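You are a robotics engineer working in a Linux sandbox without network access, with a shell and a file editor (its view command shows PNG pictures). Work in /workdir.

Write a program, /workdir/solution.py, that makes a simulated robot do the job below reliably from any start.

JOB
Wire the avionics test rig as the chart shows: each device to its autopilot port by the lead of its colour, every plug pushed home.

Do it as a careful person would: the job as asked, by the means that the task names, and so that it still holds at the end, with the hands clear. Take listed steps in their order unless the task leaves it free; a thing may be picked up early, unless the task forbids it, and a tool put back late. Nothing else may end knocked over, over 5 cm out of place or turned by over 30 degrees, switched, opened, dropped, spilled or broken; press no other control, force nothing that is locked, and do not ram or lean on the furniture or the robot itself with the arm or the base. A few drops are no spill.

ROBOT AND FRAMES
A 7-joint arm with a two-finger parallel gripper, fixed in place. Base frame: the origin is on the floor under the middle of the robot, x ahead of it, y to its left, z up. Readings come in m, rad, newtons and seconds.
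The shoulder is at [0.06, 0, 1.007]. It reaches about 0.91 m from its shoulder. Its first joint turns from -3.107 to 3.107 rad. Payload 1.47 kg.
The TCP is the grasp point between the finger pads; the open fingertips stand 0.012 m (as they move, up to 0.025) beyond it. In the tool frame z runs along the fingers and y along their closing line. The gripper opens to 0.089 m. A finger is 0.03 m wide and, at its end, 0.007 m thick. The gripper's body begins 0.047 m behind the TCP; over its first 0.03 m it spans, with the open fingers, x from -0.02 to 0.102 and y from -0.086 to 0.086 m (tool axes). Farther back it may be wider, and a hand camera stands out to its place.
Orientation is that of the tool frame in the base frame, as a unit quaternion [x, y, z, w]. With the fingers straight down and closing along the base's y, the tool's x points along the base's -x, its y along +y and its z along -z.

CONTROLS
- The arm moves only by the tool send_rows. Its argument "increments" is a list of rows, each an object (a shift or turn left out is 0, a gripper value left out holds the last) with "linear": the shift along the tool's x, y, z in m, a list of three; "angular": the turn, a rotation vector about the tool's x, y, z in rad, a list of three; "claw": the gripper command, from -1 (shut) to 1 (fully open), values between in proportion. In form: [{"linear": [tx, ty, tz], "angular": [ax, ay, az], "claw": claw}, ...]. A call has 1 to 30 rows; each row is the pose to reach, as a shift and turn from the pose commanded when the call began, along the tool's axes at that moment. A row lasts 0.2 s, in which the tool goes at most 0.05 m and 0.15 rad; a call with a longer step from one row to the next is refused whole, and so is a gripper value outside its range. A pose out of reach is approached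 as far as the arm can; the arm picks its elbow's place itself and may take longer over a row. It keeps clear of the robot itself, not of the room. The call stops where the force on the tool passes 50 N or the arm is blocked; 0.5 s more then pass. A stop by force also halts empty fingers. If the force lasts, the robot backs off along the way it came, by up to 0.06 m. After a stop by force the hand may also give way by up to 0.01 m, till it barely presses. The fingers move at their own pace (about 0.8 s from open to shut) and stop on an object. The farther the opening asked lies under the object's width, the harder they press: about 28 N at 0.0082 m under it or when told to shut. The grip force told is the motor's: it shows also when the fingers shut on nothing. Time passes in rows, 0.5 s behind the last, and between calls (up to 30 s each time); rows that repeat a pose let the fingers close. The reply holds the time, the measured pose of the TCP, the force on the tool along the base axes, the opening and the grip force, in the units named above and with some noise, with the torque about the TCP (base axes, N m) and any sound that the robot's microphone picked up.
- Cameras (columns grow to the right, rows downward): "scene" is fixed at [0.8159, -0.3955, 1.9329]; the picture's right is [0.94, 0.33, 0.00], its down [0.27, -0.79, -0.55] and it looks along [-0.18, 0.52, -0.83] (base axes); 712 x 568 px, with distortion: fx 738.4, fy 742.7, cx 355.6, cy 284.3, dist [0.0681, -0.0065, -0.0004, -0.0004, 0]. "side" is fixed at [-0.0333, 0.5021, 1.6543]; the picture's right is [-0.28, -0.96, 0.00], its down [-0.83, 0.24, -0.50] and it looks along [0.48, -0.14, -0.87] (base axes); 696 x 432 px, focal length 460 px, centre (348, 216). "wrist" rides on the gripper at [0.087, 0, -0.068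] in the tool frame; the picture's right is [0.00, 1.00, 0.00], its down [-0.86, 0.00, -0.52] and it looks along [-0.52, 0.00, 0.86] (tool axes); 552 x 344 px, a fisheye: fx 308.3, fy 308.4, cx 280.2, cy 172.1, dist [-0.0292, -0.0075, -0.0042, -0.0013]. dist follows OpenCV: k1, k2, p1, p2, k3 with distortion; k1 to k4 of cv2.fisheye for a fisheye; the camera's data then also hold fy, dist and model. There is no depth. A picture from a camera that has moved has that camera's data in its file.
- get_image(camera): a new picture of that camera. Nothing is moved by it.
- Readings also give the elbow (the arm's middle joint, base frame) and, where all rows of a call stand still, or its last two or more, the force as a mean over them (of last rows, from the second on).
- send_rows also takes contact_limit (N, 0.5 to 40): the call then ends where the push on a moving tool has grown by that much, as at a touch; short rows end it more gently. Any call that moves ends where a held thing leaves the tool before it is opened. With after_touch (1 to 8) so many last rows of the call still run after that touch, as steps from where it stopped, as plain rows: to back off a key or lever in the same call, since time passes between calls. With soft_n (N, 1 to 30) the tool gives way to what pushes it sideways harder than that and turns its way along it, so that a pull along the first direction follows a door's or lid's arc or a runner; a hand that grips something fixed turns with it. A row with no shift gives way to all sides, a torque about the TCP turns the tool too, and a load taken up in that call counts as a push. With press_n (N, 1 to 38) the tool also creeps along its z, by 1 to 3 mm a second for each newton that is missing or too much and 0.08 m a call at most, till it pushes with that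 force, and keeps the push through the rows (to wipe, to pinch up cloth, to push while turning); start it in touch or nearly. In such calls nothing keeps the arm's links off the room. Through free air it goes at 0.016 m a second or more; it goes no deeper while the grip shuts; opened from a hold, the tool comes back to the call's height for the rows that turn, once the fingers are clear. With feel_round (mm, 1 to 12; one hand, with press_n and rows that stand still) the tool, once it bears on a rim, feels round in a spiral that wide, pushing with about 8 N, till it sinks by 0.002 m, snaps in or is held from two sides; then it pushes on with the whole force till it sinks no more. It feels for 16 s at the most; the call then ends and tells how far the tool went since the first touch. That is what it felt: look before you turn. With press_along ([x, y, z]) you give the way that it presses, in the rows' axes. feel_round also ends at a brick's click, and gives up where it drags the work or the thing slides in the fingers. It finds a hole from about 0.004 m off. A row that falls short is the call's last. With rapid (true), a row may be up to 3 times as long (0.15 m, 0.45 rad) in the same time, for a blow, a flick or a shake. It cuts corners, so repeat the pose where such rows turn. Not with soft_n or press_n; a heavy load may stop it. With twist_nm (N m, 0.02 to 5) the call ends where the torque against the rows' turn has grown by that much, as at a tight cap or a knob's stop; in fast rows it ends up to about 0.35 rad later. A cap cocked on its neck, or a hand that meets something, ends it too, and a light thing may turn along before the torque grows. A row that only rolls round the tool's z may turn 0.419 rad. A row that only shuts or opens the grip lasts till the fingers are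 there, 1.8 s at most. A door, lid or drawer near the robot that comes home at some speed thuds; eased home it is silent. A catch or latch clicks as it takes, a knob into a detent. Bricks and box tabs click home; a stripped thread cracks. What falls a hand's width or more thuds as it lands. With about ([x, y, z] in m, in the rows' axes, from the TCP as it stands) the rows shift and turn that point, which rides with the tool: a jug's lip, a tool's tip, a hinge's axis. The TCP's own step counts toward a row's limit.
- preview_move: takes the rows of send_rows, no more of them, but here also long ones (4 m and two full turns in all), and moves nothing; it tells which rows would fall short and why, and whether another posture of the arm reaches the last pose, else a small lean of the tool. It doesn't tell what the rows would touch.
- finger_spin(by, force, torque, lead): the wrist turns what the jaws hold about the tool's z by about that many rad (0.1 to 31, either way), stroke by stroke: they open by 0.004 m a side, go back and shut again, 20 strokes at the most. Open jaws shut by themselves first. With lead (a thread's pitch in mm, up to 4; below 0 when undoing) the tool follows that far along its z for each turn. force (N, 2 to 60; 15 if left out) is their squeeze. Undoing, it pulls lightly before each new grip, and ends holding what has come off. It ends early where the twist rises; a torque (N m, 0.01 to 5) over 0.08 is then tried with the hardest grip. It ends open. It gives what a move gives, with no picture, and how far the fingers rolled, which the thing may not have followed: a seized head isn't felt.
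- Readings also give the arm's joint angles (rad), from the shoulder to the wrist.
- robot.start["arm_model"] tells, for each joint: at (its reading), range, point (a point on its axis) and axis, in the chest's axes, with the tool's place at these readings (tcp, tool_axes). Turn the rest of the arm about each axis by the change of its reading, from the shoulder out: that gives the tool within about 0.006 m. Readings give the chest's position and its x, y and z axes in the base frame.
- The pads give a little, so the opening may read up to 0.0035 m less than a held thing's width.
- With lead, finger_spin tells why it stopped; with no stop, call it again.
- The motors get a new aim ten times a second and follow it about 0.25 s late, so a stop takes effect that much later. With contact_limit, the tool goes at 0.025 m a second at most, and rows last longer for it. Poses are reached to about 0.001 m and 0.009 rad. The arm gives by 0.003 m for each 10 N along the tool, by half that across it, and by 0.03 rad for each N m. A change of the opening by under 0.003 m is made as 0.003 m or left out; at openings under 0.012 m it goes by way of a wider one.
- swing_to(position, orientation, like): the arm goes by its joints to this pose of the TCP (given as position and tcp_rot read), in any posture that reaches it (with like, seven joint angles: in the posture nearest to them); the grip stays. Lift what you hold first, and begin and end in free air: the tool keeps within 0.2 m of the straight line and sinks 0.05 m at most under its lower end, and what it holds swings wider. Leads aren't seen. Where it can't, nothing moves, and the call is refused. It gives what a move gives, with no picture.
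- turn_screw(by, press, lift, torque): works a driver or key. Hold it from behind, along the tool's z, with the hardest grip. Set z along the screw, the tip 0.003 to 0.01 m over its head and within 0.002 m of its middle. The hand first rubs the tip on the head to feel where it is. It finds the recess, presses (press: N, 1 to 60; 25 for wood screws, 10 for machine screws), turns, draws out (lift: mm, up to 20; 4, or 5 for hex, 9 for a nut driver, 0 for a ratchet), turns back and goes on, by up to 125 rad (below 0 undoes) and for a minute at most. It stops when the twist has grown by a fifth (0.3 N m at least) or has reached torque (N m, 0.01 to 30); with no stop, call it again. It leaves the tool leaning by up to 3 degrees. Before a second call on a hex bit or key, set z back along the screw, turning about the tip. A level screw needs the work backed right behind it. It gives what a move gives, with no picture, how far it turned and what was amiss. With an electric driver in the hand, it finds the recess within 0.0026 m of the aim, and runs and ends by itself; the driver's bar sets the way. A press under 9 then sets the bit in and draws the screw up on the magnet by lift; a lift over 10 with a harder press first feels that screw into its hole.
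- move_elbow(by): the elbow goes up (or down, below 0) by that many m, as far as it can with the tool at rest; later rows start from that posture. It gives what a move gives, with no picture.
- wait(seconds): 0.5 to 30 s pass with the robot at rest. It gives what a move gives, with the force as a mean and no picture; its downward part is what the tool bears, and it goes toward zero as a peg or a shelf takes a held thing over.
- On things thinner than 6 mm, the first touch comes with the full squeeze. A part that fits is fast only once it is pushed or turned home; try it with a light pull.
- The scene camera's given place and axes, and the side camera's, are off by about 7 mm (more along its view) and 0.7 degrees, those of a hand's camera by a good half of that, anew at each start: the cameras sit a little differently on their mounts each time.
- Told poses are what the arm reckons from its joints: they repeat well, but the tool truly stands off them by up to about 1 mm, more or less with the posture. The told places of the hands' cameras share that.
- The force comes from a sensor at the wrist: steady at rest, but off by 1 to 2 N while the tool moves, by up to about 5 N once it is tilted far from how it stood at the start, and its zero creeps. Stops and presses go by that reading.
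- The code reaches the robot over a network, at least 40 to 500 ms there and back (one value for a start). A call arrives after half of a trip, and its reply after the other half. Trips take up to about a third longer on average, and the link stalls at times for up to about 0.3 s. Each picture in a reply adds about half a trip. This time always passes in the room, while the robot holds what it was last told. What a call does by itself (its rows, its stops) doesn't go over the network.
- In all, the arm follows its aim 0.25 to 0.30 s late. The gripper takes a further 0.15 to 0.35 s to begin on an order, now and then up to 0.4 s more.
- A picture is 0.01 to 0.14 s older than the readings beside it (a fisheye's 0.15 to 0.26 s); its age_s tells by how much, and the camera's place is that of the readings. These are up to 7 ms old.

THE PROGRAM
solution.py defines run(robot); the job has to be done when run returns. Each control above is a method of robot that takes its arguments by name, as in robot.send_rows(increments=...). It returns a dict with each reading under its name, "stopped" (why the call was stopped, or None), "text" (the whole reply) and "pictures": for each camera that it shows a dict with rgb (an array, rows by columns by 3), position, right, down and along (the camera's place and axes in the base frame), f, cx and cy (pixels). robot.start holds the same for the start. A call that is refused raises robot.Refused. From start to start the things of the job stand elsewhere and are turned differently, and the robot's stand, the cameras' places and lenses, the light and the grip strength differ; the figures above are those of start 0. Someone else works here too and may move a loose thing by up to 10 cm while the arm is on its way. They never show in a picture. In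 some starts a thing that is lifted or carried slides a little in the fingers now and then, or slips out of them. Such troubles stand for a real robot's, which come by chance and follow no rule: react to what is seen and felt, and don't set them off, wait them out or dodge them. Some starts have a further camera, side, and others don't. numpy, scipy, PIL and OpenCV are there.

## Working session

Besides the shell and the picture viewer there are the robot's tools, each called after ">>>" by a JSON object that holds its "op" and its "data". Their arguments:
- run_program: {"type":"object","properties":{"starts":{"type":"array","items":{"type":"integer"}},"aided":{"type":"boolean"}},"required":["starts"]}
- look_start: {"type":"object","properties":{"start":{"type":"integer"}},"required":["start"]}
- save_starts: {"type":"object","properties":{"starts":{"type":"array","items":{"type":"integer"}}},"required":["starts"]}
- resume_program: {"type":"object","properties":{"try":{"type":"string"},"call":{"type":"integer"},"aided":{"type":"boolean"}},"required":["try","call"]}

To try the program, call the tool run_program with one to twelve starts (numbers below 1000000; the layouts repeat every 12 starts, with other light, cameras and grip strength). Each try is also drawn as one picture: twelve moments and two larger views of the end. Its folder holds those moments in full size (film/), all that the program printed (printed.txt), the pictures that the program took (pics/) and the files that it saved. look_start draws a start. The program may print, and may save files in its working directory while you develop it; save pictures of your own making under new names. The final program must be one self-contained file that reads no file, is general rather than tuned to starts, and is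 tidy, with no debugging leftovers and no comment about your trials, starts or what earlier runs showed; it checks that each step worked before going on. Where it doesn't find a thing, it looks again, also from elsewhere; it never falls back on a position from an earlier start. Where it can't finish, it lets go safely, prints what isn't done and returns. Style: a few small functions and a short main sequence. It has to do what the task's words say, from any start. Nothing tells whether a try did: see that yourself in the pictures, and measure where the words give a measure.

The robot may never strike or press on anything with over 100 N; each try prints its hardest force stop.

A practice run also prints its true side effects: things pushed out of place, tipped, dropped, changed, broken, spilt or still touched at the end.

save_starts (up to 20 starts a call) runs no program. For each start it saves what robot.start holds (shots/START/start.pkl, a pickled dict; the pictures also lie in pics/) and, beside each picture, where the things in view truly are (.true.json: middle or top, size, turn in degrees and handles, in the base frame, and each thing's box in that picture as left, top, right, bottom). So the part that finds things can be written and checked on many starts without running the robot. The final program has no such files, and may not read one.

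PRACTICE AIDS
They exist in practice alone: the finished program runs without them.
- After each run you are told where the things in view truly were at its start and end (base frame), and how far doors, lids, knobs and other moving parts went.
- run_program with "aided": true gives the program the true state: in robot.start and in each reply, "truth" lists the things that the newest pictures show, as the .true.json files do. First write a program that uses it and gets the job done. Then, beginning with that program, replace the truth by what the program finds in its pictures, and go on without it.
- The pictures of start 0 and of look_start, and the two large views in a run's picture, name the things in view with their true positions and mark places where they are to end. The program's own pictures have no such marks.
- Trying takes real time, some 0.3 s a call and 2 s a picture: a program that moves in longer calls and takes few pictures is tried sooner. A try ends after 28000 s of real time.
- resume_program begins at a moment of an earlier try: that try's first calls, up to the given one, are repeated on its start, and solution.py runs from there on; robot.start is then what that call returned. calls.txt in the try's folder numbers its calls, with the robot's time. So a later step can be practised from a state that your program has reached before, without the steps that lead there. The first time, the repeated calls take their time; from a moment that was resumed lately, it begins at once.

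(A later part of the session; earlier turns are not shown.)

>>> {"op": "run_program", "data": {"starts": [36,37,38,39,40,41,42,43,44,45,46,47]}}

```text
start 36: the program ran to its end; ended at 730 s after 303 calls; force stops 0; side effects: none; picture: runs/022_start36/film.png
truly, at the start (base frame, m): orange lead middle [0.664, 0.128, 0.732]; orange plug middle [0.542, 0.259, 0.736], turned 43.0 degrees; orange plug middle [0.785, -0.004, 0.736], turned -137.0 degrees; yellow lead middle [0.671, 0.258, 0.732]; yellow plug middle [0.568, 0.404, 0.736], turned 35.0 degrees; yellow plug middle [0.775, 0.112, 0.736], turned -145.0 degrees; purple lead middle [0.618, 0.115, 0.732]; purple plug middle [0.493, 0.244, 0.736], turned 44.0 degrees; purple plug middle [0.741, -0.014, 0.736], turned -136.0 degrees; white lead middle [0.365, 0.435, 0.732]; white plug middle [0.24, 0.564, 0.736], turned 44.0 degrees; white plug middle [0.49, 0.307, 0.736], turned -136.0 degrees; blue lead middle [0.291, 0.455, 0.732]; blue plug middle [0.172, 0.588, 0.736], turned 42.0 degrees; blue plug middle [0.411, 0.321, 0.736], turned -138.0 degrees; green lead middle [0.481, 0.444, 0.732]
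truly, at the end (base frame, m): orange lead middle [0.378, 0.496, 0.744]; orange plug middle [0.355, 0.631, 0.76], turned -44.0 degrees; orange plug middle [0.512, 0.474, 0.76], turned -45.0 degrees; yellow lead middle [0.427, 0.454, 0.743]; yellow plug middle [0.394, 0.592, 0.76], turned -45.0 degrees; yellow plug middle [0.563, 0.423, 0.76], turned -46.0 degrees; purple lead middle [0.416, 0.44, 0.745]; purple plug middle [0.433, 0.553, 0.76], turned -45.0 degrees; purple plug middle [0.538, 0.448, 0.76], turned -45.0 degrees; white lead middle [0.482, 0.386, 0.744]; white plug middle [0.472, 0.514, 0.76], turned -45.0 degrees; white plug middle [0.614, 0.372, 0.76], turned -45.0 degrees; blue lead middle [0.581, 0.278, 0.745]; blue plug middle [0.589, 0.397, 0.76], turned -45.0 degrees; blue plug middle [0.705, 0.281, 0.76], turned -45.0 degrees; green lead middle [0.632, 0.23, 0.742]
All leads are plugged in.
real 3445

start 37: the program ran to its end; ended at 831 s after 325 calls; force stops 0; side effects: none; picture: runs/022_start37/film.png
truly, at the start (base frame, m): orange lead middle [0.748, 0.13, 0.732]; orange plug middle [0.61, 0.245, 0.736], turned 50.0 degrees; orange plug middle [0.886, 0.016, 0.736], turned -130.0 degrees; yellow lead middle [0.669, 0.095, 0.732]; yellow plug middle [0.549, 0.228, 0.736], turned 42.0 degrees; yellow plug middle [0.79, -0.037, 0.736], turned -138.0 degrees; purple lead middle [0.616, 0.04, 0.732]; purple plug middle [0.48, 0.158, 0.736], turned 49.0 degrees; purple plug middle [0.751, -0.077, 0.736], turned -131.0 degrees; white lead middle [0.334, 0.381, 0.732]; white plug middle [0.208, 0.508, 0.736], turned 45.0 degrees; white plug middle [0.461, 0.254, 0.736], turned -135.0 degrees; blue lead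 middle [0.295, 0.363, 0.732]; blue plug middle [0.166, 0.487, 0.736], turned 46.0 degrees; blue plug middle [0.424, 0.238, 0.736], turned -134.0 degrees; green lead middle [0.453, 0.432, 0.732]
truly, at the end (base frame, m): orange lead middle [0.379, 0.426, 0.743]; orange plug middle [0.355, 0.56, 0.76], turned -45.0 degrees; orange plug middle [0.512, 0.403, 0.76], turned -46.0 degrees; yellow lead middle [0.428, 0.383, 0.744]; yellow plug middle [0.394, 0.521, 0.76], turned -45.0 degrees; yellow plug middle [0.563, 0.352, 0.76], turned -45.0 degrees; purple lead middle [0.416, 0.37, 0.745]; purple plug middle [0.433, 0.482, 0.76], turned -45.0 degrees; purple plug middle [0.538, 0.378, 0.76], turned -45.0 degrees; white lead middle [0.481, 0.316, 0.744]; white plug middle [0.472, 0.443, 0.76], turned -45.0 degrees; white plug middle [0.614, 0.301, 0.76], turned -45.0 degrees; blue lead middle [0.579, 0.21, 0.744]; blue plug middle [0.589, 0.327, 0.76], turned -45.0 degrees; blue plug middle [0.705, 0.21, 0.76], turned -45.0 degrees; green lead middle [0.684, 0.144, 0.773]
All leads are plugged in.
real 3625

start 38: the program ran to its end; ended at 3038 s after 1388 calls; force stops 5, the hardest at 50 N; side effects: none; picture: runs/022_start38/film.png
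truly, at the start (base frame, m): orange lead middle [0.556, -0.276, 0.732]; orange plug middle [0.552, -0.096, 0.736], turned 1.0 degrees; orange plug middle [0.559, -0.455, 0.736], turned -179.0 degrees; yellow lead middle [0.673, -0.239, 0.732]; yellow plug middle [0.671, -0.059, 0.736], turned 1.0 degrees; yellow plug middle [0.675, -0.418, 0.736], turned -179.0 degrees; purple lead middle [0.51, -0.283, 0.732]; purple plug middle [0.509, -0.104, 0.736], turned 0.0 degrees; purple plug middle [0.511, -0.462, 0.736], turned -180.0 degrees; white lead middle [0.641, 0.12, 0.733]; white plug middle [0.675, 0.296, 0.736], turned -11.0 degrees; white plug middle [0.607, -0.056, 0.736], turned 169.0 degrees; blue lead middle [0.548, 0.179, 0.733]; blue plug middle [0.544, 0.357, 0.736], turned 0.0 degrees; blue plug middle [0.549, 0.001, 0.736], turned 178.0 degrees; green lead middle [0.645, 0.19, 0.733]
truly, at the end (base frame, m): orange lead middle [0.618, 0.182, 0.744]; orange plug middle [0.697, 0.295, 0.76], turned -90.0 degrees; orange plug middle [0.697, 0.074, 0.76], turned -90.0 degrees; yellow lead middle [0.644, 0.089, 0.742]; yellow plug middle [0.697, 0.239, 0.76], turned -87.0 degrees; yellow plug middle [0.631, -0.092, 0.738], turned 133.0 degrees; purple lead middle [0.604, 0.114, 0.743]; purple plug middle [0.696, 0.185, 0.76], turned -90.0 degrees; purple plug middle [0.697, 0.037, 0.76], turned -90.0 degrees; white lead middle [0.641, 0.028, 0.746]; white plug middle [0.697, 0.13, 0.76], turned 91.0 degrees; white plug middle [0.697, -0.071, 0.759], turned -90.0 degrees; blue lead middle [0.628, -0.121, 0.745]; blue plug middle [0.697, -0.035, 0.76], turned -89.0 degrees; blue plug middle [0.697, -0.2, 0.76], turned -89.0 degrees; green lead middle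 [0.644, -0.147, 0.742]
the yellow plug is hemmed in
the yellow plug is hemmed in
the yellow plug is hemmed in
something is in the way at the yellow plug
the yellow plug is hemmed in
something is in the way at the yellow plug
the yellow plug is hemmed in
the yellow plug is hemmed in
the yellow plug is hemmed in
the yellow plug is hemmed in
the yellow plug is hemmed in
the yellow plug is hemmed in
the yellow plug is hemmed in
something is in the way at the yellow plug
the yellow plug is hemmed in
something is in the way at the yellow plug
the yellow plug is hemmed in
the yellow plug is hemmed in
the yellow plug is hemmed in
the yellow plug is hemmed in
the yellow plug is hemmed in
the yellow plug lies on its side
the yellow plug lies on its side
the yellow plug is hemmed in
the yellow plug lies on its side
the yellow plug is hemmed in
the yellow plug is hemmed in
Not plugged in: 3
real 15024

start 39: the program ran to its end; ended at 1404 s after 577 calls; force stops 0; side effects: none; picture: runs/022_start39/film.png
truly, at the start (base frame, m): orange lead middle [0.413, -0.257, 0.732]; orange plug middle [0.414, -0.078, 0.736], turned 0.0 degrees; orange plug middle [0.412, -0.436, 0.736], turned 180.0 degrees; yellow lead middle [0.507, -0.279, 0.732]; yellow plug middle [0.481, -0.102, 0.736], turned 8.0 degrees; yellow plug middle [0.532, -0.457, 0.736], turned -172.0 degrees; purple lead middle [0.362, -0.265, 0.732]; purple plug middle [0.357, -0.085, 0.736], turned 2.0 degrees; purple plug middle [0.367, -0.444, 0.736], turned -178.0 degrees; white lead middle [0.414, 0.195, 0.732]; white plug middle [0.422, 0.374, 0.736], turned -3.0 degrees; white plug middle [0.406, 0.016, 0.736], turned 177.0 degrees; blue lead middle [0.352, 0.163, 0.732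]; blue plug middle [0.358, 0.342, 0.736], turned -2.0 degrees; blue plug middle [0.346, -0.017, 0.736], turned 178.0 degrees; green lead middle [0.532, 0.086, 0.732]
truly, at the end (base frame, m): orange lead middle [0.468, 0.183, 0.744]; orange plug middle [0.547, 0.295, 0.76], turned -90.0 degrees; orange plug middle [0.547, 0.074, 0.76], turned -90.0 degrees; yellow lead middle [0.474, 0.109, 0.744]; yellow plug middle [0.546, 0.239, 0.76], turned -87.0 degrees; yellow plug middle [0.547, 0.001, 0.76], turned -90.0 degrees; purple lead middle [0.456, 0.119, 0.744]; purple plug middle [0.547, 0.185, 0.76], turned -90.0 degrees; purple plug middle [0.547, 0.037, 0.76], turned -90.0 degrees; white lead middle [0.47, 0.037, 0.748]; white plug middle [0.547, 0.13, 0.76], turned -90.0 degrees; white plug middle [0.547, -0.07, 0.76], turned -90.0 degrees; blue lead middle [0.482, -0.078, 0.754]; blue plug middle [0.547, -0.035, 0.76], turned -90.0 degrees; blue plug middle [0.547, -0.2, 0.76], turned -90.0 degrees; green lead middle [0.466, -0.182, 0.743]
the red lead is caught
the yellow plug is hemmed in
the yellow plug is hemmed in
the red plug is hemmed in
the yellow plug is hemmed in
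All leads are plugged in.
real 6394

start 40: the program ran to its end; ended at 808 s after 340 calls; force stops 0; side effects: none; picture: runs/022_start40/film.png
truly, at the start (base frame, m): orange lead middle [0.504, -0.21, 0.732]; orange plug middle [0.506, -0.031, 0.736], turned -1.0 degrees; orange plug middle [0.502, -0.389, 0.736], turned 179.0 degrees; yellow lead middle [0.638, -0.21, 0.732]; yellow plug middle [0.649, -0.031, 0.736], turned -3.0 degrees; yellow plug middle [0.628, -0.389, 0.736], turned 177.0 degrees; purple lead middle [0.456, -0.221, 0.732]; purple plug middle [0.454, -0.041, 0.736], turned 1.0 degrees; purple plug middle [0.458, -0.4, 0.736], turned -179.0 degrees; white lead middle [0.518, 0.242, 0.732]; white plug middle [0.516, 0.421, 0.736], turned 0.0 degrees; white plug middle [0.519, 0.063, 0.736], turned -180.0 degrees; blue lead middle [0.458, 0.197, 0.732]; blue plug middle [0.446, 0.376, 0.736], turned 4.0 degrees; blue plug middle [0.471, 0.018, 0.736], turned -176.0 degrees; green lead middle [0.64, 0.232, 0.732]
truly, at the end (base frame, m): orange lead middle [0.568, 0.233, 0.745]; orange plug middle [0.647, 0.345, 0.76], turned -90.0 degrees; orange plug middle [0.647, 0.123, 0.76], turned -90.0 degrees; yellow lead middle [0.573, 0.168, 0.744]; yellow plug middle [0.647, 0.29, 0.76], turned -89.0 degrees; yellow plug middle [0.647, 0.052, 0.76], turned -90.0 degrees; purple lead middle [0.556, 0.167, 0.745]; purple plug middle [0.647, 0.235, 0.76], turned -90.0 degrees; purple plug middle [0.647, 0.087, 0.76], turned -90.0 degrees; white lead middle [0.563, 0.082, 0.743]; white plug middle [0.646, 0.18, 0.76], turned -89.0 degrees; white plug middle [0.647, -0.021, 0.76], turned -90.0 degrees; blue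 lead middle [0.557, -0.062, 0.745]; blue plug middle [0.647, 0.015, 0.76], turned -90.0 degrees; blue plug middle [0.647, -0.15, 0.76], turned -90.0 degrees; green lead middle [0.56, -0.133, 0.742]
All leads are plugged in.
real 3703

start 41: the program ran to its end; ended at 1056 s after 441 calls; force stops 0; side effects: none; picture: runs/022_start41/film.png
truly, at the start (base frame, m): orange lead middle [0.419, -0.172, 0.732]; orange plug middle [0.419, 0.008, 0.736], turned 0.0 degrees; orange plug middle [0.42, -0.351, 0.736], turned -180.0 degrees; yellow lead middle [0.482, -0.165, 0.732]; yellow plug middle [0.489, 0.014, 0.736], turned -2.0 degrees; yellow plug middle [0.475, -0.344, 0.736], turned 178.0 degrees; purple lead middle [0.357, -0.157, 0.732]; purple plug middle [0.36, 0.022, 0.736], turned -1.0 degrees; purple plug middle [0.354, -0.336, 0.736], turned 179.0 degrees; white lead middle [0.418, 0.287, 0.732]; white plug middle [0.419, 0.466, 0.736], turned 0.0 degrees; white plug middle [0.417, 0.107, 0.736], turned 180.0 degrees; blue lead middle [0.346, 0.287, 0.732]; blue plug middle [0.345, 0.466, 0.736], turned 0.0 degrees; blue plug middle [0.347, 0.108, 0.736], turned -180.0 degrees; green lead middle [0.519, 0.268, 0.732]
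truly, at the end (base frame, m): orange lead middle [0.469, 0.272, 0.743]; orange plug middle [0.547, 0.395, 0.76], turned -89.0 degrees; orange plug middle [0.547, 0.173, 0.76], turned -90.0 degrees; yellow lead middle [0.474, 0.218, 0.743]; yellow plug middle [0.547, 0.34, 0.76], turned -90.0 degrees; yellow plug middle [0.547, 0.101, 0.76], turned -90.0 degrees; purple lead middle [0.48, 0.203, 0.755]; purple plug middle [0.547, 0.285, 0.76], turned -90.0 degrees; purple plug middle [0.547, 0.137, 0.76], turned -90.0 degrees; white lead middle [0.463, 0.133, 0.745]; white plug middle [0.547, 0.23, 0.76], turned -90.0 degrees; white plug middle [0.547, 0.029, 0.76], turned -90.0 degrees; blue lead middle [0.458, -0.012, 0.745]; blue plug middle [0.547, 0.065, 0.76], turned -90.0 degrees; blue plug middle [0.547, -0.1, 0.76], turned -90.0 degrees; green lead middle [0.455, -0.094, 0.744]
the red plug is hemmed in
the orange plug is hemmed in
the orange plug is hemmed in
All leads are plugged in.
real 4848

start 42: the program ran to its end; ended at 812 s after 343 calls; force stops 0; side effects: none; picture: runs/022_start42/film.png
truly, at the start (base frame, m): orange lead middle [0.177, -0.541, 0.732]; orange plug middle [0.302, -0.412, 0.736], turned -44.0 degrees; orange plug middle [0.053, -0.669, 0.736], turned 136.0 degrees; yellow lead middle [0.238, -0.643, 0.732]; yellow plug middle [0.371, -0.523, 0.736], turned -48.0 degrees; yellow plug middle [0.104, -0.763, 0.736], turned 132.0 degrees; purple lead middle [0.14, -0.52, 0.732]; purple plug middle [0.261, -0.388, 0.736], turned -43.0 degrees; purple plug middle [0.018, -0.651, 0.736], turned 137.0 degrees; white lead middle [0.478, -0.236, 0.732]; white plug middle [0.603, -0.108, 0.736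], turned -44.0 degrees; white plug middle [0.353, -0.365, 0.736], turned 136.0 degrees; blue lead middle [0.47, -0.182, 0.732]; blue plug middle [0.593, -0.052, 0.736], turned -43.0 degrees; blue plug middle [0.347, -0.313, 0.736], turned 137.0 degrees; green lead middle [0.606, -0.305, 0.732]
truly, at the end (base frame, m): orange lead middle [0.531, -0.272, 0.745]; orange plug middle [0.666, -0.249, 0.76], turned -135.0 degrees; orange plug middle [0.509, -0.406, 0.76], turned -135.0 degrees; yellow lead middle [0.488, -0.324, 0.743]; yellow plug middle [0.627, -0.288, 0.76], turned -134.0 degrees; yellow plug middle [0.459, -0.457, 0.76], turned -136.0 degrees; purple lead middle [0.476, -0.31, 0.744]; purple plug middle [0.588, -0.327, 0.76], turned -135.0 degrees; purple plug middle [0.484, -0.431, 0.76], turned -135.0 degrees; white lead middle [0.422, -0.376, 0.743]; white plug middle [0.55, -0.366, 0.76], turned -135.0 degrees; white plug middle [0.407, -0.508, 0.76], turned -135.0 degrees; blue lead middle [0.317, -0.472, 0.745]; blue plug middle [0.433, -0.482, 0.76], turned -135.0 degrees; blue plug middle [0.316, -0.599, 0.76], turned -135.0 degrees; green lead middle [0.28, -0.525, 0.741]
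All leads are plugged in.
real 3629

start 43: the program ran to its end; ended at 883 s after 390 calls; force stops 0; side effects: none; picture: runs/022_start43/film.png
truly, at the start (base frame, m): orange lead middle [0.599, 0.128, 0.732]; orange plug middle [0.471, 0.253, 0.736], turned 45.0 degrees; orange plug middle [0.726, 0.002, 0.736], turned -135.0 degrees; yellow lead middle [0.683, 0.231, 0.732]; yellow plug middle [0.544, 0.355, 0.736], turned 52.0 degrees; yellow plug middle [0.828, 0.136, 0.736], turned -128.0 degrees; purple lead middle [0.555, 0.109, 0.732]; purple plug middle [0.425, 0.233, 0.736], turned 46.0 degrees; purple plug middle [0.684, -0.015, 0.736], turned -134.0 degrees; white lead middle [0.277, 0.452, 0.732]; white plug middle [0.151, 0.58, 0.736], turned 45.0 degrees; white plug middle [0.403, 0.325, 0.736], turned -135.0 degrees; blue lead middle [0.223, 0.431, 0.732]; blue plug middle [0.107, 0.567, 0.736], turned 41.0 degrees; blue plug middle [0.341, 0.295, 0.736], turned -139.0 degrees; green lead middle [0.403, 0.458, 0.732]
truly, at the end (base frame, m): orange lead middle [0.307, 0.497, 0.743]; orange plug middle [0.284, 0.631, 0.76], turned -44.0 degrees; orange plug middle [0.441, 0.474, 0.76], turned -45.0 degrees; yellow lead middle [0.371, 0.45, 0.743]; yellow plug middle [0.323, 0.592, 0.76], turned -44.0 degrees; yellow plug middle [0.492, 0.423, 0.76], turned -45.0 degrees; purple lead middle [0.345, 0.44, 0.745]; purple plug middle [0.362, 0.553, 0.76], turned -45.0 degrees; purple plug middle [0.467, 0.449, 0.76], turned -45.0 degrees; white lead middle [0.411, 0.386, 0.744]; white plug middle [0.401, 0.514, 0.76], turned -45.0 degrees; white plug middle [0.543, 0.372, 0.76], turned -45.0 degrees; blue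 lead middle [0.509, 0.278, 0.745]; blue plug middle [0.517, 0.397, 0.76], turned -45.0 degrees; blue plug middle [0.635, 0.281, 0.76], turned -45.0 degrees; green lead middle [0.564, 0.22, 0.743]
All leads are plugged in.
real 3863

start 44: the program ran to its end; ended at 931 s after 365 calls; force stops 0; side effects: none; picture: runs/022_start44/film.png
truly, at the start (base frame, m): orange lead middle [0.56, -0.268, 0.732]; orange plug middle [0.568, -0.089, 0.736], turned -3.0 degrees; orange plug middle [0.552, -0.447, 0.736], turned 177.0 degrees; yellow lead middle [0.7, -0.284, 0.732]; yellow plug middle [0.688, -0.102, 0.736], turned 8.0 degrees; yellow plug middle [0.738, -0.457, 0.736], turned -172.0 degrees; purple lead middle [0.506, -0.288, 0.732]; purple plug middle [0.497, -0.109, 0.736], turned 3.0 degrees; purple plug middle [0.516, -0.467, 0.736], turned -177.0 degrees; white lead middle [0.563, 0.177, 0.732]; white plug middle [0.562, 0.356, 0.736], turned 0.0 degrees; white plug middle [0.565, -0.002, 0.736], turned -180.0 degrees; blue lead middle [0.498, 0.193, 0.732]; blue plug middle [0.498, 0.372, 0.736], turned 0.0 degrees; blue plug middle [0.498, 0.014, 0.736], turned 180.0 degrees; green lead middle [0.687, 0.203, 0.732]
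truly, at the end (base frame, m): orange lead middle [0.618, 0.184, 0.743]; orange plug middle [0.697, 0.295, 0.76], turned -90.0 degrees; orange plug middle [0.697, 0.073, 0.76], turned -90.0 degrees; yellow lead middle [0.625, 0.11, 0.743]; yellow plug middle [0.697, 0.24, 0.76], turned -90.0 degrees; yellow plug middle [0.697, 0.002, 0.76], turned -92.0 degrees; purple lead middle [0.606, 0.117, 0.745]; purple plug middle [0.697, 0.185, 0.76], turned -90.0 degrees; purple plug middle [0.697, 0.037, 0.76], turned -90.0 degrees; white lead middle [0.614, 0.032, 0.743]; white plug middle [0.697, 0.13, 0.76], turned -90.0 degrees; white plug middle [0.697, -0.071, 0.76], turned -90.0 degrees; blue lead middle [0.607, -0.112, 0.745]; blue plug middle [0.697, -0.035, 0.76], turned -90.0 degrees; blue plug middle [0.697, -0.2, 0.76], turned -90.0 degrees; green lead middle [0.609, -0.183, 0.743]
All leads are plugged in.
real 3805

start 45: the program ran to its end; ended at 1148 s after 448 calls; force stops 1, the hardest at 50 N; side effects: none; picture: runs/022_start45/film.png
truly, at the start (base frame, m): orange lead middle [0.553, -0.272, 0.732]; orange plug middle [0.55, -0.093, 0.736], turned 1.0 degrees; orange plug middle [0.556, -0.451, 0.736], turned -179.0 degrees; yellow lead middle [0.631, -0.244, 0.732]; yellow plug middle [0.666, -0.068, 0.736], turned -11.0 degrees; yellow plug middle [0.597, -0.42, 0.736], turned 169.0 degrees; purple lead middle [0.516, -0.248, 0.732]; purple plug middle [0.51, -0.069, 0.736], turned 2.0 degrees; purple plug middle [0.521, -0.427, 0.736], turned -178.0 degrees; white lead middle [0.561, 0.187, 0.732]; white plug middle [0.558, 0.367, 0.736], turned 1.0 degrees; white plug middle [0.564, 0.008, 0.736], turned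 -179.0 degrees; blue lead middle [0.559, 0.116, 0.737]; blue plug middle [0.539, 0.296, 0.736], turned 8.0 degrees; blue plug middle [0.59, -0.059, 0.736], turned -172.0 degrees; green lead middle [0.672, 0.212, 0.732]
truly, at the end (base frame, m): orange lead middle [0.618, 0.179, 0.744]; orange plug middle [0.697, 0.295, 0.76], turned -90.0 degrees; orange plug middle [0.697, 0.073, 0.76], turned -90.0 degrees; yellow lead middle [0.623, 0.119, 0.743]; yellow plug middle [0.697, 0.24, 0.76], turned -90.0 degrees; yellow plug middle [0.696, 0.002, 0.76], turned -91.0 degrees; purple lead middle [0.614, 0.121, 0.744]; purple plug middle [0.697, 0.186, 0.76], turned -91.0 degrees; purple plug middle [0.697, 0.037, 0.76], turned -90.0 degrees; white lead middle [0.613, 0.031, 0.745]; white plug middle [0.697, 0.13, 0.76], turned -90.0 degrees; white plug middle [0.697, -0.071, 0.76], turned -90.0 degrees; blue lead middle [0.608, -0.112, 0.747]; blue plug middle [0.697, -0.035, 0.76], turned -90.0 degrees; blue plug middle [0.697, -0.2, 0.76], turned -90.0 degrees; green lead middle [0.608, -0.188, 0.742]
the red plug is hemmed in
All leads are plugged in.
real 4880

start 46: the program ran to its end; ended at 2138 s after 961 calls; force stops 4, the hardest at 54 N; side effects: none; picture: runs/022_start46/film.png
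truly, at the start (base frame, m): orange lead middle [0.219, -0.5, 0.732]; orange plug middle [0.377, -0.414, 0.736], turned -61.0 degrees; orange plug middle [0.062, -0.585, 0.736], turned 119.0 degrees; yellow lead middle [0.216, -0.504, 0.733]; yellow plug middle [0.323, -0.376, 0.736], turned -58.0 degrees; yellow plug middle [0.114, -0.636, 0.736], turned 123.0 degrees; purple lead middle [0.166, -0.418, 0.732]; purple plug middle [0.298, -0.297, 0.736], turned -48.0 degrees; purple plug middle [0.034, -0.539, 0.736], turned 132.0 degrees; white lead middle [0.514, -0.149, 0.732]; white plug middle [0.64, -0.022, 0.736], turned -45.0 degrees; white plug middle [0.387, -0.275, 0.736], turned 135.0 degrees; blue lead middle [0.48, -0.124, 0.732]; blue plug middle [0.6, 0.009, 0.736], turned -42.0 degrees; blue plug middle [0.36, -0.257, 0.736], turned 138.0 degrees; green lead middle [0.571, -0.219, 0.732]
truly, at the end (base frame, m): orange lead middle [0.533, -0.203, 0.742]; orange plug middle [0.666, -0.177, 0.76], turned -137.0 degrees; orange plug middle [0.509, -0.335, 0.76], turned -135.0 degrees; yellow lead middle [0.484, -0.284, 0.751]; yellow plug middle [0.626, -0.218, 0.76], turned -131.0 degrees; yellow plug middle [0.458, -0.386, 0.76], turned -136.0 degrees; purple lead middle [0.472, -0.244, 0.745]; purple plug middle [0.589, -0.256, 0.76], turned -135.0 degrees; purple plug middle [0.484, -0.361, 0.76], turned -135.0 degrees; white lead middle [0.404, -0.347, 0.753]; white plug middle [0.548, -0.295, 0.76], turned -130.0 degrees; white plug middle [0.406, -0.438, 0.76], turned -131.0 degrees; blue lead middle [0.302, -0.421, 0.745]; blue plug middle [0.432, -0.412, 0.76], turned -134.0 degrees; blue plug middle [0.315, -0.528, 0.76], turned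 -134.0 degrees; green lead middle [0.287, -0.45, 0.746]
the red plug is hemmed in
the orange plug is hemmed in
the orange plug sits askew in the fingers
the green lead is caught
the green plug is hemmed in
the green lead is caught
the green plug is hemmed in
the green plug is hemmed in
the green plug is hemmed in
the green plug is hemmed in
the green plug is hemmed in
the green lead is caught
the green plug is hemmed in
the green lead is caught
the green plug is hemmed in
All leads are plugged in.
real 10202

start 47: the program ran to its end; ended at 738 s after 347 calls; force stops 0; side effects: none; picture: runs/022_start47/film.png
truly, at the start (base frame, m): orange lead middle [0.514, -0.248, 0.732]; orange plug middle [0.518, -0.069, 0.736], turned -1.0 degrees; orange plug middle [0.509, -0.427, 0.736], turned 179.0 degrees; yellow lead middle [0.619, -0.259, 0.732]; yellow plug middle [0.614, -0.079, 0.736], turned 2.0 degrees; yellow plug middle [0.625, -0.438, 0.736], turned -178.0 degrees; purple lead middle [0.459, -0.288, 0.732]; purple plug middle [0.465, -0.109, 0.736], turned -2.0 degrees; purple plug middle [0.452, -0.467, 0.736], turned 178.0 degrees; white lead middle [0.516, 0.198, 0.732]; white plug middle [0.52, 0.377, 0.736], turned -1.0 degrees; white plug middle [0.511, 0.019, 0.736], turned 179.0 degrees; blue lead middle [0.473, 0.154, 0.732]; blue plug middle [0.472, 0.333, 0.736], turned 0.0 degrees; blue plug middle [0.474, -0.025, 0.736], turned -180.0 degrees; green lead middle [0.622, 0.175, 0.732]
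truly, at the end (base frame, m): orange lead middle [0.568, 0.183, 0.744]; orange plug middle [0.647, 0.295, 0.76], turned -90.0 degrees; orange plug middle [0.647, 0.073, 0.76], turned -90.0 degrees; yellow lead middle [0.573, 0.118, 0.743]; yellow plug middle [0.647, 0.24, 0.76], turned -90.0 degrees; yellow plug middle [0.647, 0.001, 0.76], turned -90.0 degrees; purple lead middle [0.555, 0.117, 0.745]; purple plug middle [0.647, 0.185, 0.76], turned -90.0 degrees; purple plug middle [0.647, 0.037, 0.76], turned -90.0 degrees; white lead middle [0.564, 0.033, 0.744]; white plug middle [0.647, 0.13, 0.76], turned -90.0 degrees; white plug middle [0.647, -0.071, 0.76], turned -90.0 degrees; blue lead middle [0.559, -0.105, 0.746]; blue plug middle [0.647, -0.035, 0.761], turned -90.0 degrees; blue plug middle [0.647, -0.2, 0.76], turned -90.0 degrees; green lead middle [0.558, -0.184, 0.742]
All leads are plugged in.
real 3468
```

```bash
cd /workdir; python dev/brief.py 022_start38 | cut -c1-230 | head -32; python dev/brief.py 022_start45 022_start46 | cut -c1-260 | grep -E "SL|!|==="; python dev/sv.py tmp/a.png 3 022_start38 0 18
```

```text
=== 022_start38 [0.7094 -0.0337 0.7277 0.0013] [-0.0001 0.0011 0.0031 -0.0027 -0.0047 -0.0058] floor 1.1 z 728.8
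35 64s ELEVATOR y(-38,-26,93°,1.43) SL(0,18) y(-55,-25,90°,1.43) G0 w16.1 pull-55,275 h-0.2,0.4,-0.2 p0 [snap x-22]
64 140s COMPASS g(-63,46,-87°,1.49) G0 w16.1 pull-125,-260 h0.2,0.1,0.1 p-0 [snap x-22]
83 195s 7 g(-83,101,96°,1.52) G0 w16.1 pull-80,-108 h-1.0,0.4,-0.2 p0 [snap x-21]
101 237s MOTOR w(-31,7,78°,1.50) SL(9,16) w(-43,16,84°,1.53) G0 w16.1 pull-45,345 h0.5,0.0,-0.1 p0 [snap x-23]
129 310s 3 y(-53,-42,-66°,1.24) SL(-45,0) STOP(stopped in row 11: the fo) y(-63,-42,-78°,1.40) SL(23,-39) y(-82,-48,-90°,1.35) SL(-39,-23) y(-79,-48,-84°,1.40) SL(16,9) !pick_up:plug is hemmed in w88.9@165
170 391s 3 y(-65,-52,-81°,1.37) SL(39,-23) y(-76,-58,-87°,1.38) SL(-18,0) y(-76,-53,-96°,1.39) SL(-23,-39) y(-81,-53,-90°,1.39) SL(-22,39) !pick_up:plug is hemmed in w88.9@206
211 484s 5 w(-90,-63,-135°,1.52) SL(18,0) w(-101,-76,-132°,1.50) G0 w16.1 pull-80,-36 h-0.3,-0.0,-0.1 p-0 [snap x-22]
238 548s AILERON o(-158,-62,90°,1.42) G0 w16.1 pull-45,330 h0.4,0.2,-0.1 p0 [snap x-23]
257 604s 1 o(-99,23,-81°,1.42) G0 w16.1 pull-80,108 h0.1,0.3,-0.0 p-0 [snap x-22]
275 642s RADIO b(-160,36,-90°,1.46) G0 w16.1 pull-175,-165 h0.8,0.2,0.3 p-1 [snap x-22]
294 694s 4 b(-169,140,111°,1.49) G0 w16.1 pull-80,0 h-0.0,0.7,-0.2 p0 [snap x-22]
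312 735s RUDDER p(-196,-69,84°,1.46) G0 w16.1 pull-185,370 h0.3,0.1,0.1 p-0 [snap x-23]
331 797s 2 p(-173,-12,-69°,1.47) G0 w16.1 pull-80,72 h-0.3,0.2,0.8 p-1 [snap x-23]
349 835s POWER r(-209,15,159°,1.40) G0 w16.1 pull-195,-365 h0.3,0.2,-0.7 p-4 [snap x-23] P38
371 904s 6 r(-158,-27,117°,1.49) G0 w16.1 pull-80,-72 h-0.2,0.4,0.6 p3 [snap x-21]
392 948s 3 y(-58,-52,105°,0.98) SL(23,39) y(-73,-53,54°,0.93) SL(-39,22) y(-69,-52,-93°,1.02) SL(-0,-45) y(-76,-54,-75°,0.97) SL(-0,-30) !pick_up:plug is hemmed in w88.9@428
439 1051s 3 y(-77,-55,-81°,0.95) SL(-15,-26) y(-75,-57,-87°,1.14) SL(15,-26) y(-74,-58,-84°,1.11) SL(-0,-45) y(-75,-59,-93°,1.26) G0 !take:at the yellow plug w26.0@472
479 1131s 3 y(-72,-58,-93°,1.19) SL(9,-16) y(-73,-59,-93°,1.23) SL(23,-39) y(-74,-59,-93°,1.12) SL(-0,-18) y(-71,-60,-87°,1.27) SL(-23,-39) !pick_up:plug is hemmed in w88.9@518
523 1240s 3 y(-76,-59,-96°,1.20) SL(-9,-16) y(-74,-58,-93°,1.26) SL(15,-26) y(-74,-62,-87°,1.16) SL(-16,-9) y(-77,-59,-96°,1.27) G-6 !take:at the yellow plug w26.0@557
564 1334s 3 y(-69,-59,72°,0.99) SL(0,45) y(-71,-61,66°,1.01) SL(-15,26) y(-72,-61,-75°,1.04) SL(-0,-30) y(-75,-59,-66°,1.06) SL(-26,-15) !pick_up:plug is hemmed in w88.9@600
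605 1424s 3 y(-78,-58,-66°,1.03) SL(-39,-23) y(-79,-58,-75°,0.98) SL(-15,-26) y(-79,-60,75°,1.00) SL(0,30) STOP(stopped in row 9: the for) y(-79,-60,75°,1.02) SL(18,0) !pick_up:plug is hemmed in w88.9@641
646 1510s 3 y(-77,-58,72°,1.06) SL(9,16) y(-78,-57,93°,0.99) SL(15,26) y(-79,-59,72°,0.96) SL(-26,15) y(-80,-62,-81°,1.20) SL(-0,-18) !pick_up:plug is hemmed in w88.9@682
687 1603s 3 y(-79,-61,-81°,1.20) SL(-0,-45) y(-78,-62,-81°,1.20) SL(-30,0) y(-78,-58,72°,1.03) SL(-22,39) y(-77,-57,-66°,1.06) SL(-23,-39) !pick_up:plug is hemmed in w88.9@723
728 1694s 3 y(-78,-58,-69°,1.04) SL(-16,9) y(-77,-57,72°,1.02) SL(0,18) y(-78,-57,69°,1.02) SL(-9,16) y(-78,-59,75°,1.06) SL(0,45) !pick_up:plug is hemmed in w88.4@764
769 1777s 3 y(-79,-58,72°,1.04) SL(-15,26) y(-78,-59,75°,1.07) SL(16,9) y(-79,-55,93°,0.98) SL(39,22) y(-76,-53,-99°,1.00) SL(16,-9) !pick_up:plug is hemmed in w88.9@805
810 1863s 3 y(-81,-60,-87°,1.20) SL(9,-16) y(-81,-60,-87°,1.21) SL(23,-39) y(-79,-61,-87°,1.19) SL(-16,-9) y(-80,-59,-87°,1.14) SL(26,-15) !pick_up:plug is hemmed in w88.9@846
851 1945s 3 y(-79,-63,-87°,1.18) SL(-9,-16) y(-78,-61,-84°,1.18) G-6 !take:at the yellow plug w26.8@866
873 1986s 3 y(-76,-60,-78°,1.06) SL(-26,-15) y(-80,-57,93°,0.96) SL(23,39) y(-79,-59,93°,1.00) SL(26,15) y(-84,-56,63°,1.01) SL(-39,22) !pick_up:plug is hemmed in w88.9@910
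915 2081s 3 y(-83,-60,75°,1.07) SL(0,30) y(-81,-60,72°,1.03) SL(-26,15) y(-81,-60,-78°,1.13) SL(-0,-30) y(-81,-58,-81°,1.07) G0 !take:at the yellow plug w26.0@948
955 2165s 3 y(-81,-58,-78°,1.06) SL(-39,-23) y(-85,-55,-96°,0.99) SL(16,-9) y(-80,-61,-84°,1.14) SL(15,-26) y(-82,-61,-87°,1.19) SL(39,-23) !pick_up:plug is hemmed in w88.9@991
996 2256s 3 y(-82,-62,-84°,1.19) SL(-18,0) y(-83,-57,-81°,1.06) SL(-15,-26) y(-85,-57,-81°,1.01) SL(-0,-45) y(-83,-60,69°,1.04) SL(-9,16) STOP(stopped in row 13: the fo) !pick_up:plug is hemmed in w88.9@1032
=== 022_start45 [0.7084 -0.0340 0.7288 0.0030] [0.0000 0.0010 -0.0108 0.0031 -0.0031 0.0104] floor 0.5 z 729.3
98 252s 7 g(-60,19,75°,1.47) SL(-9,-16) g(-48,9,66°,1.44) G0 w16.4 pull-80,-108 h-0.1,-0.6,-0.0 p-0 [snap x-22]
205 510s 6 r(-181,-18,96°,1.46) SL(-0,-18) r(-161,-20,84°,1.43) SL(-0,-45) r(-153,-21,78°,1.42) SL(9,-16) STOP(stopped in row 12: the fo) r(-147,-24,72°,1.42) SL(15,-26) !pick_up:plug is hemmed in w88.4@242
253 622s AILERON o(-127,-65,60°,1.20) SL(26,-15) o(-107,-54,54°,1.37) G-6 w16.0 pull-175,330 h-0.5,-0.2,-0.2 p0 [snap x-27]
281 706s 6 r(-126,21,102°,1.44) SL(26,-15) r(-113,26,99°,1.40) SL(18,0) r(-113,11,93°,1.42) SL(-26,15) r(-126,-8,90°,1.43) G-6 w16.0 pull-80,-72 h-0.1,-0.2,0.2 p-0 [snap x-28]
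329 835s RUDDER p(-199,-35,93°,1.22) SL(-15,-26) p(-207,-35,87°,1.45) G0 w16.0 pull-115,310 h-0.1,-0.5,-0.2 p0 [snap x-21]
=== 022_start46 [0.4404 -0.4198 0.7296 -0.7860] [-0.0014 0.0005 0.0075 -0.0045 0.0007 0.0011] floor 0.3 z 729.9
41 76s POWER r(-20,68,-99°,1.41) SL(-15,-26) r(-40,81,-105°,1.46) SL(-16,-9) r(-42,91,-117°,1.46) SL(-26,-15) r(-43,112,-123°,1.49) G0 w16.1 pull-125,-335 h-3.0,-0.4,-0.2 p0 [snap x-19]
107 267s 6 r(-90,44,111°,1.44) SL(-23,-39) r(-57,36,117°,1.46) SL(39,22) r(-86,38,114°,1.45) SL(45,0) STOP(stopped in row 14: the fo) r(-95,33,123°,1.44) SL(30,0) !pick_up:plug is hemmed in w88.7@145
150 384s 1 o(-106,0,-120°,1.41) SL(26,15) STOP(stopped in row 20: the fo) o(-100,2,-96°,1.27) SL(45,0) o(-96,-3,-96°,1.31) SL(30,0) o(-87,-4,-87°,0.94) SL(26,-15) !pick_up:plug is hemmed in w88.3@188
193 496s 1 o(-88,-5,-96°,1.13) SL(39,-23) o(-83,4,-93°,1.24) SL(-16,9) o(-79,13,-93°,1.33) G-6 w17.0 pull-80,108 h1.2,0.2,4.3 p1 P38 h-9.6,0.3,7.4 p25 !insert:askew in the fingers w16.1@229 down
241 616s 6 r(-110,9,93°,1.48) SL(-16,-9) r(-99,-3,87°,1.48) G0 w16.1 pull-80,-72 h-0.9,0.6,-0.2 p0 [snap x-21]
291 736s 7 g(-89,64,78°,1.45) G0 w15.5 pull-80,-108 !carry:green lead is caught w15.5@299 down
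308 768s 7 g(-71,68,75°,1.48) SL(9,-16) g(-55,70,72°,1.49) SL(16,-9) g(-44,76,72°,1.48) SL(16,9) g(-50,83,75°,1.49) SL(18,0) !pick_up:plug is hemmed in w88.7@344
349 846s 7 g(-50,84,78°,1.48) SL(30,0) g(-53,87,81°,1.48) SL(45,0) g(-50,90,84°,1.48) SL(-16,-9) g(-43,76,84°,1.48) G-6 w16.1 pull-80,-108 !carry:green lead is caught w16.1@384 down
468 1126s RUDDER p(-179,-17,87°,1.48) SL(16,9) p(-187,-4,87°,1.47) G0 w16.1 pull-175,280 h-2.3,0.4,0.1 p-0 [snap x-20]
496 1197s 7 g(-71,50,57°,1.50) SL(9,16) g(-79,66,66°,1.47) SL(0,18) g(-82,67,75°,1.49) SL(-9,16) g(-99,62,78°,1.49) SL(-18,0) !pick_up:plug is hemmed in w88.7@532
537 1275s 7 g(-102,47,78°,1.48) SL(-9,-16) g(-87,36,72°,1.48) SL(-16,9) g(-102,26,69°,1.48) SL(-0,-18) g(-84,21,63°,1.48) SL(26,15) !pick_up:plug is hemmed in w88.7@573
614 1436s 7 g(-86,50,63°,1.49) SL(-0,-30) g(-59,37,60°,1.47) SL(15,26) g(-72,59,63°,1.48) SL(15,-26) g(-43,60,63°,1.45) SL(0,30) !pick_up:plug is hemmed in w88.7@650
655 1519s 7 g(-47,62,66°,1.46) SL(-26,15) g(-70,49,66°,1.47) SL(26,-15) g(-46,67,66°,1.46) SL(-15,26) g(-76,65,72°,1.48) SL(-26,-15) !pick_up:plug is hemmed in w88.7@691
696 1602s 7 g(-67,45,66°,1.49) SL(-30,0) g(-67,49,63°,1.48) SL(39,22) g(-69,86,81°,1.47) SL(-15,-26) g(-46,67,81°,1.45) SL(23,39) !pick_up:plug is hemmed in w88.7@732
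755 1726s 7 g(-80,87,87°,1.49) G0 w16.1 pull-80,-108 !carry:green lead is caught w16.4@764 down [pop x-94] STOP(stopped in row 4: the for)
799 1818s 3 y(-70,4,-27°,1.14) SL(9,16) y(-66,5,-21°,1.31) G0 w16.1 pull-80,36 h-1.5,0.1,0.2 p-0 [snap x-21]
826 1869s 7 g(-84,49,60°,1.42) SL(-39,22) STOP(stopped in row 9: the for) g(-79,51,63°,1.35) SL(-39,-23) g(-60,17,48°,1.08) SL(-45,0) g(-82,-5,39°,1.27) SL(-22,39) !pick_up:plug is hemmed in w88.7@862
867 1953s 7 g(-105,8,45°,1.32) G-6 w16.1 pull-80,-108 !carry:green lead is caught w16.1@875 down
884 1988s 7 g(-100,-39,27°,1.42) SL(26,15) g(-83,-13,27°,1.47) SL(9,16) g(-81,2,27°,1.44) SL(-9,-16) g(-80,-15,27°,1.45) SL(0,18) !pick_up:plug is hemmed in w88.7@920
925 2066s 7 g(-86,-1,36°,1.41) SL(18,0) g(-71,9,33°,1.47) SL(-18,0) g(-85,-1,36°,1.43) G0 w16.1 pull-80,-108 h0.3,0.2,0.0 p0 [snap x-22]
```

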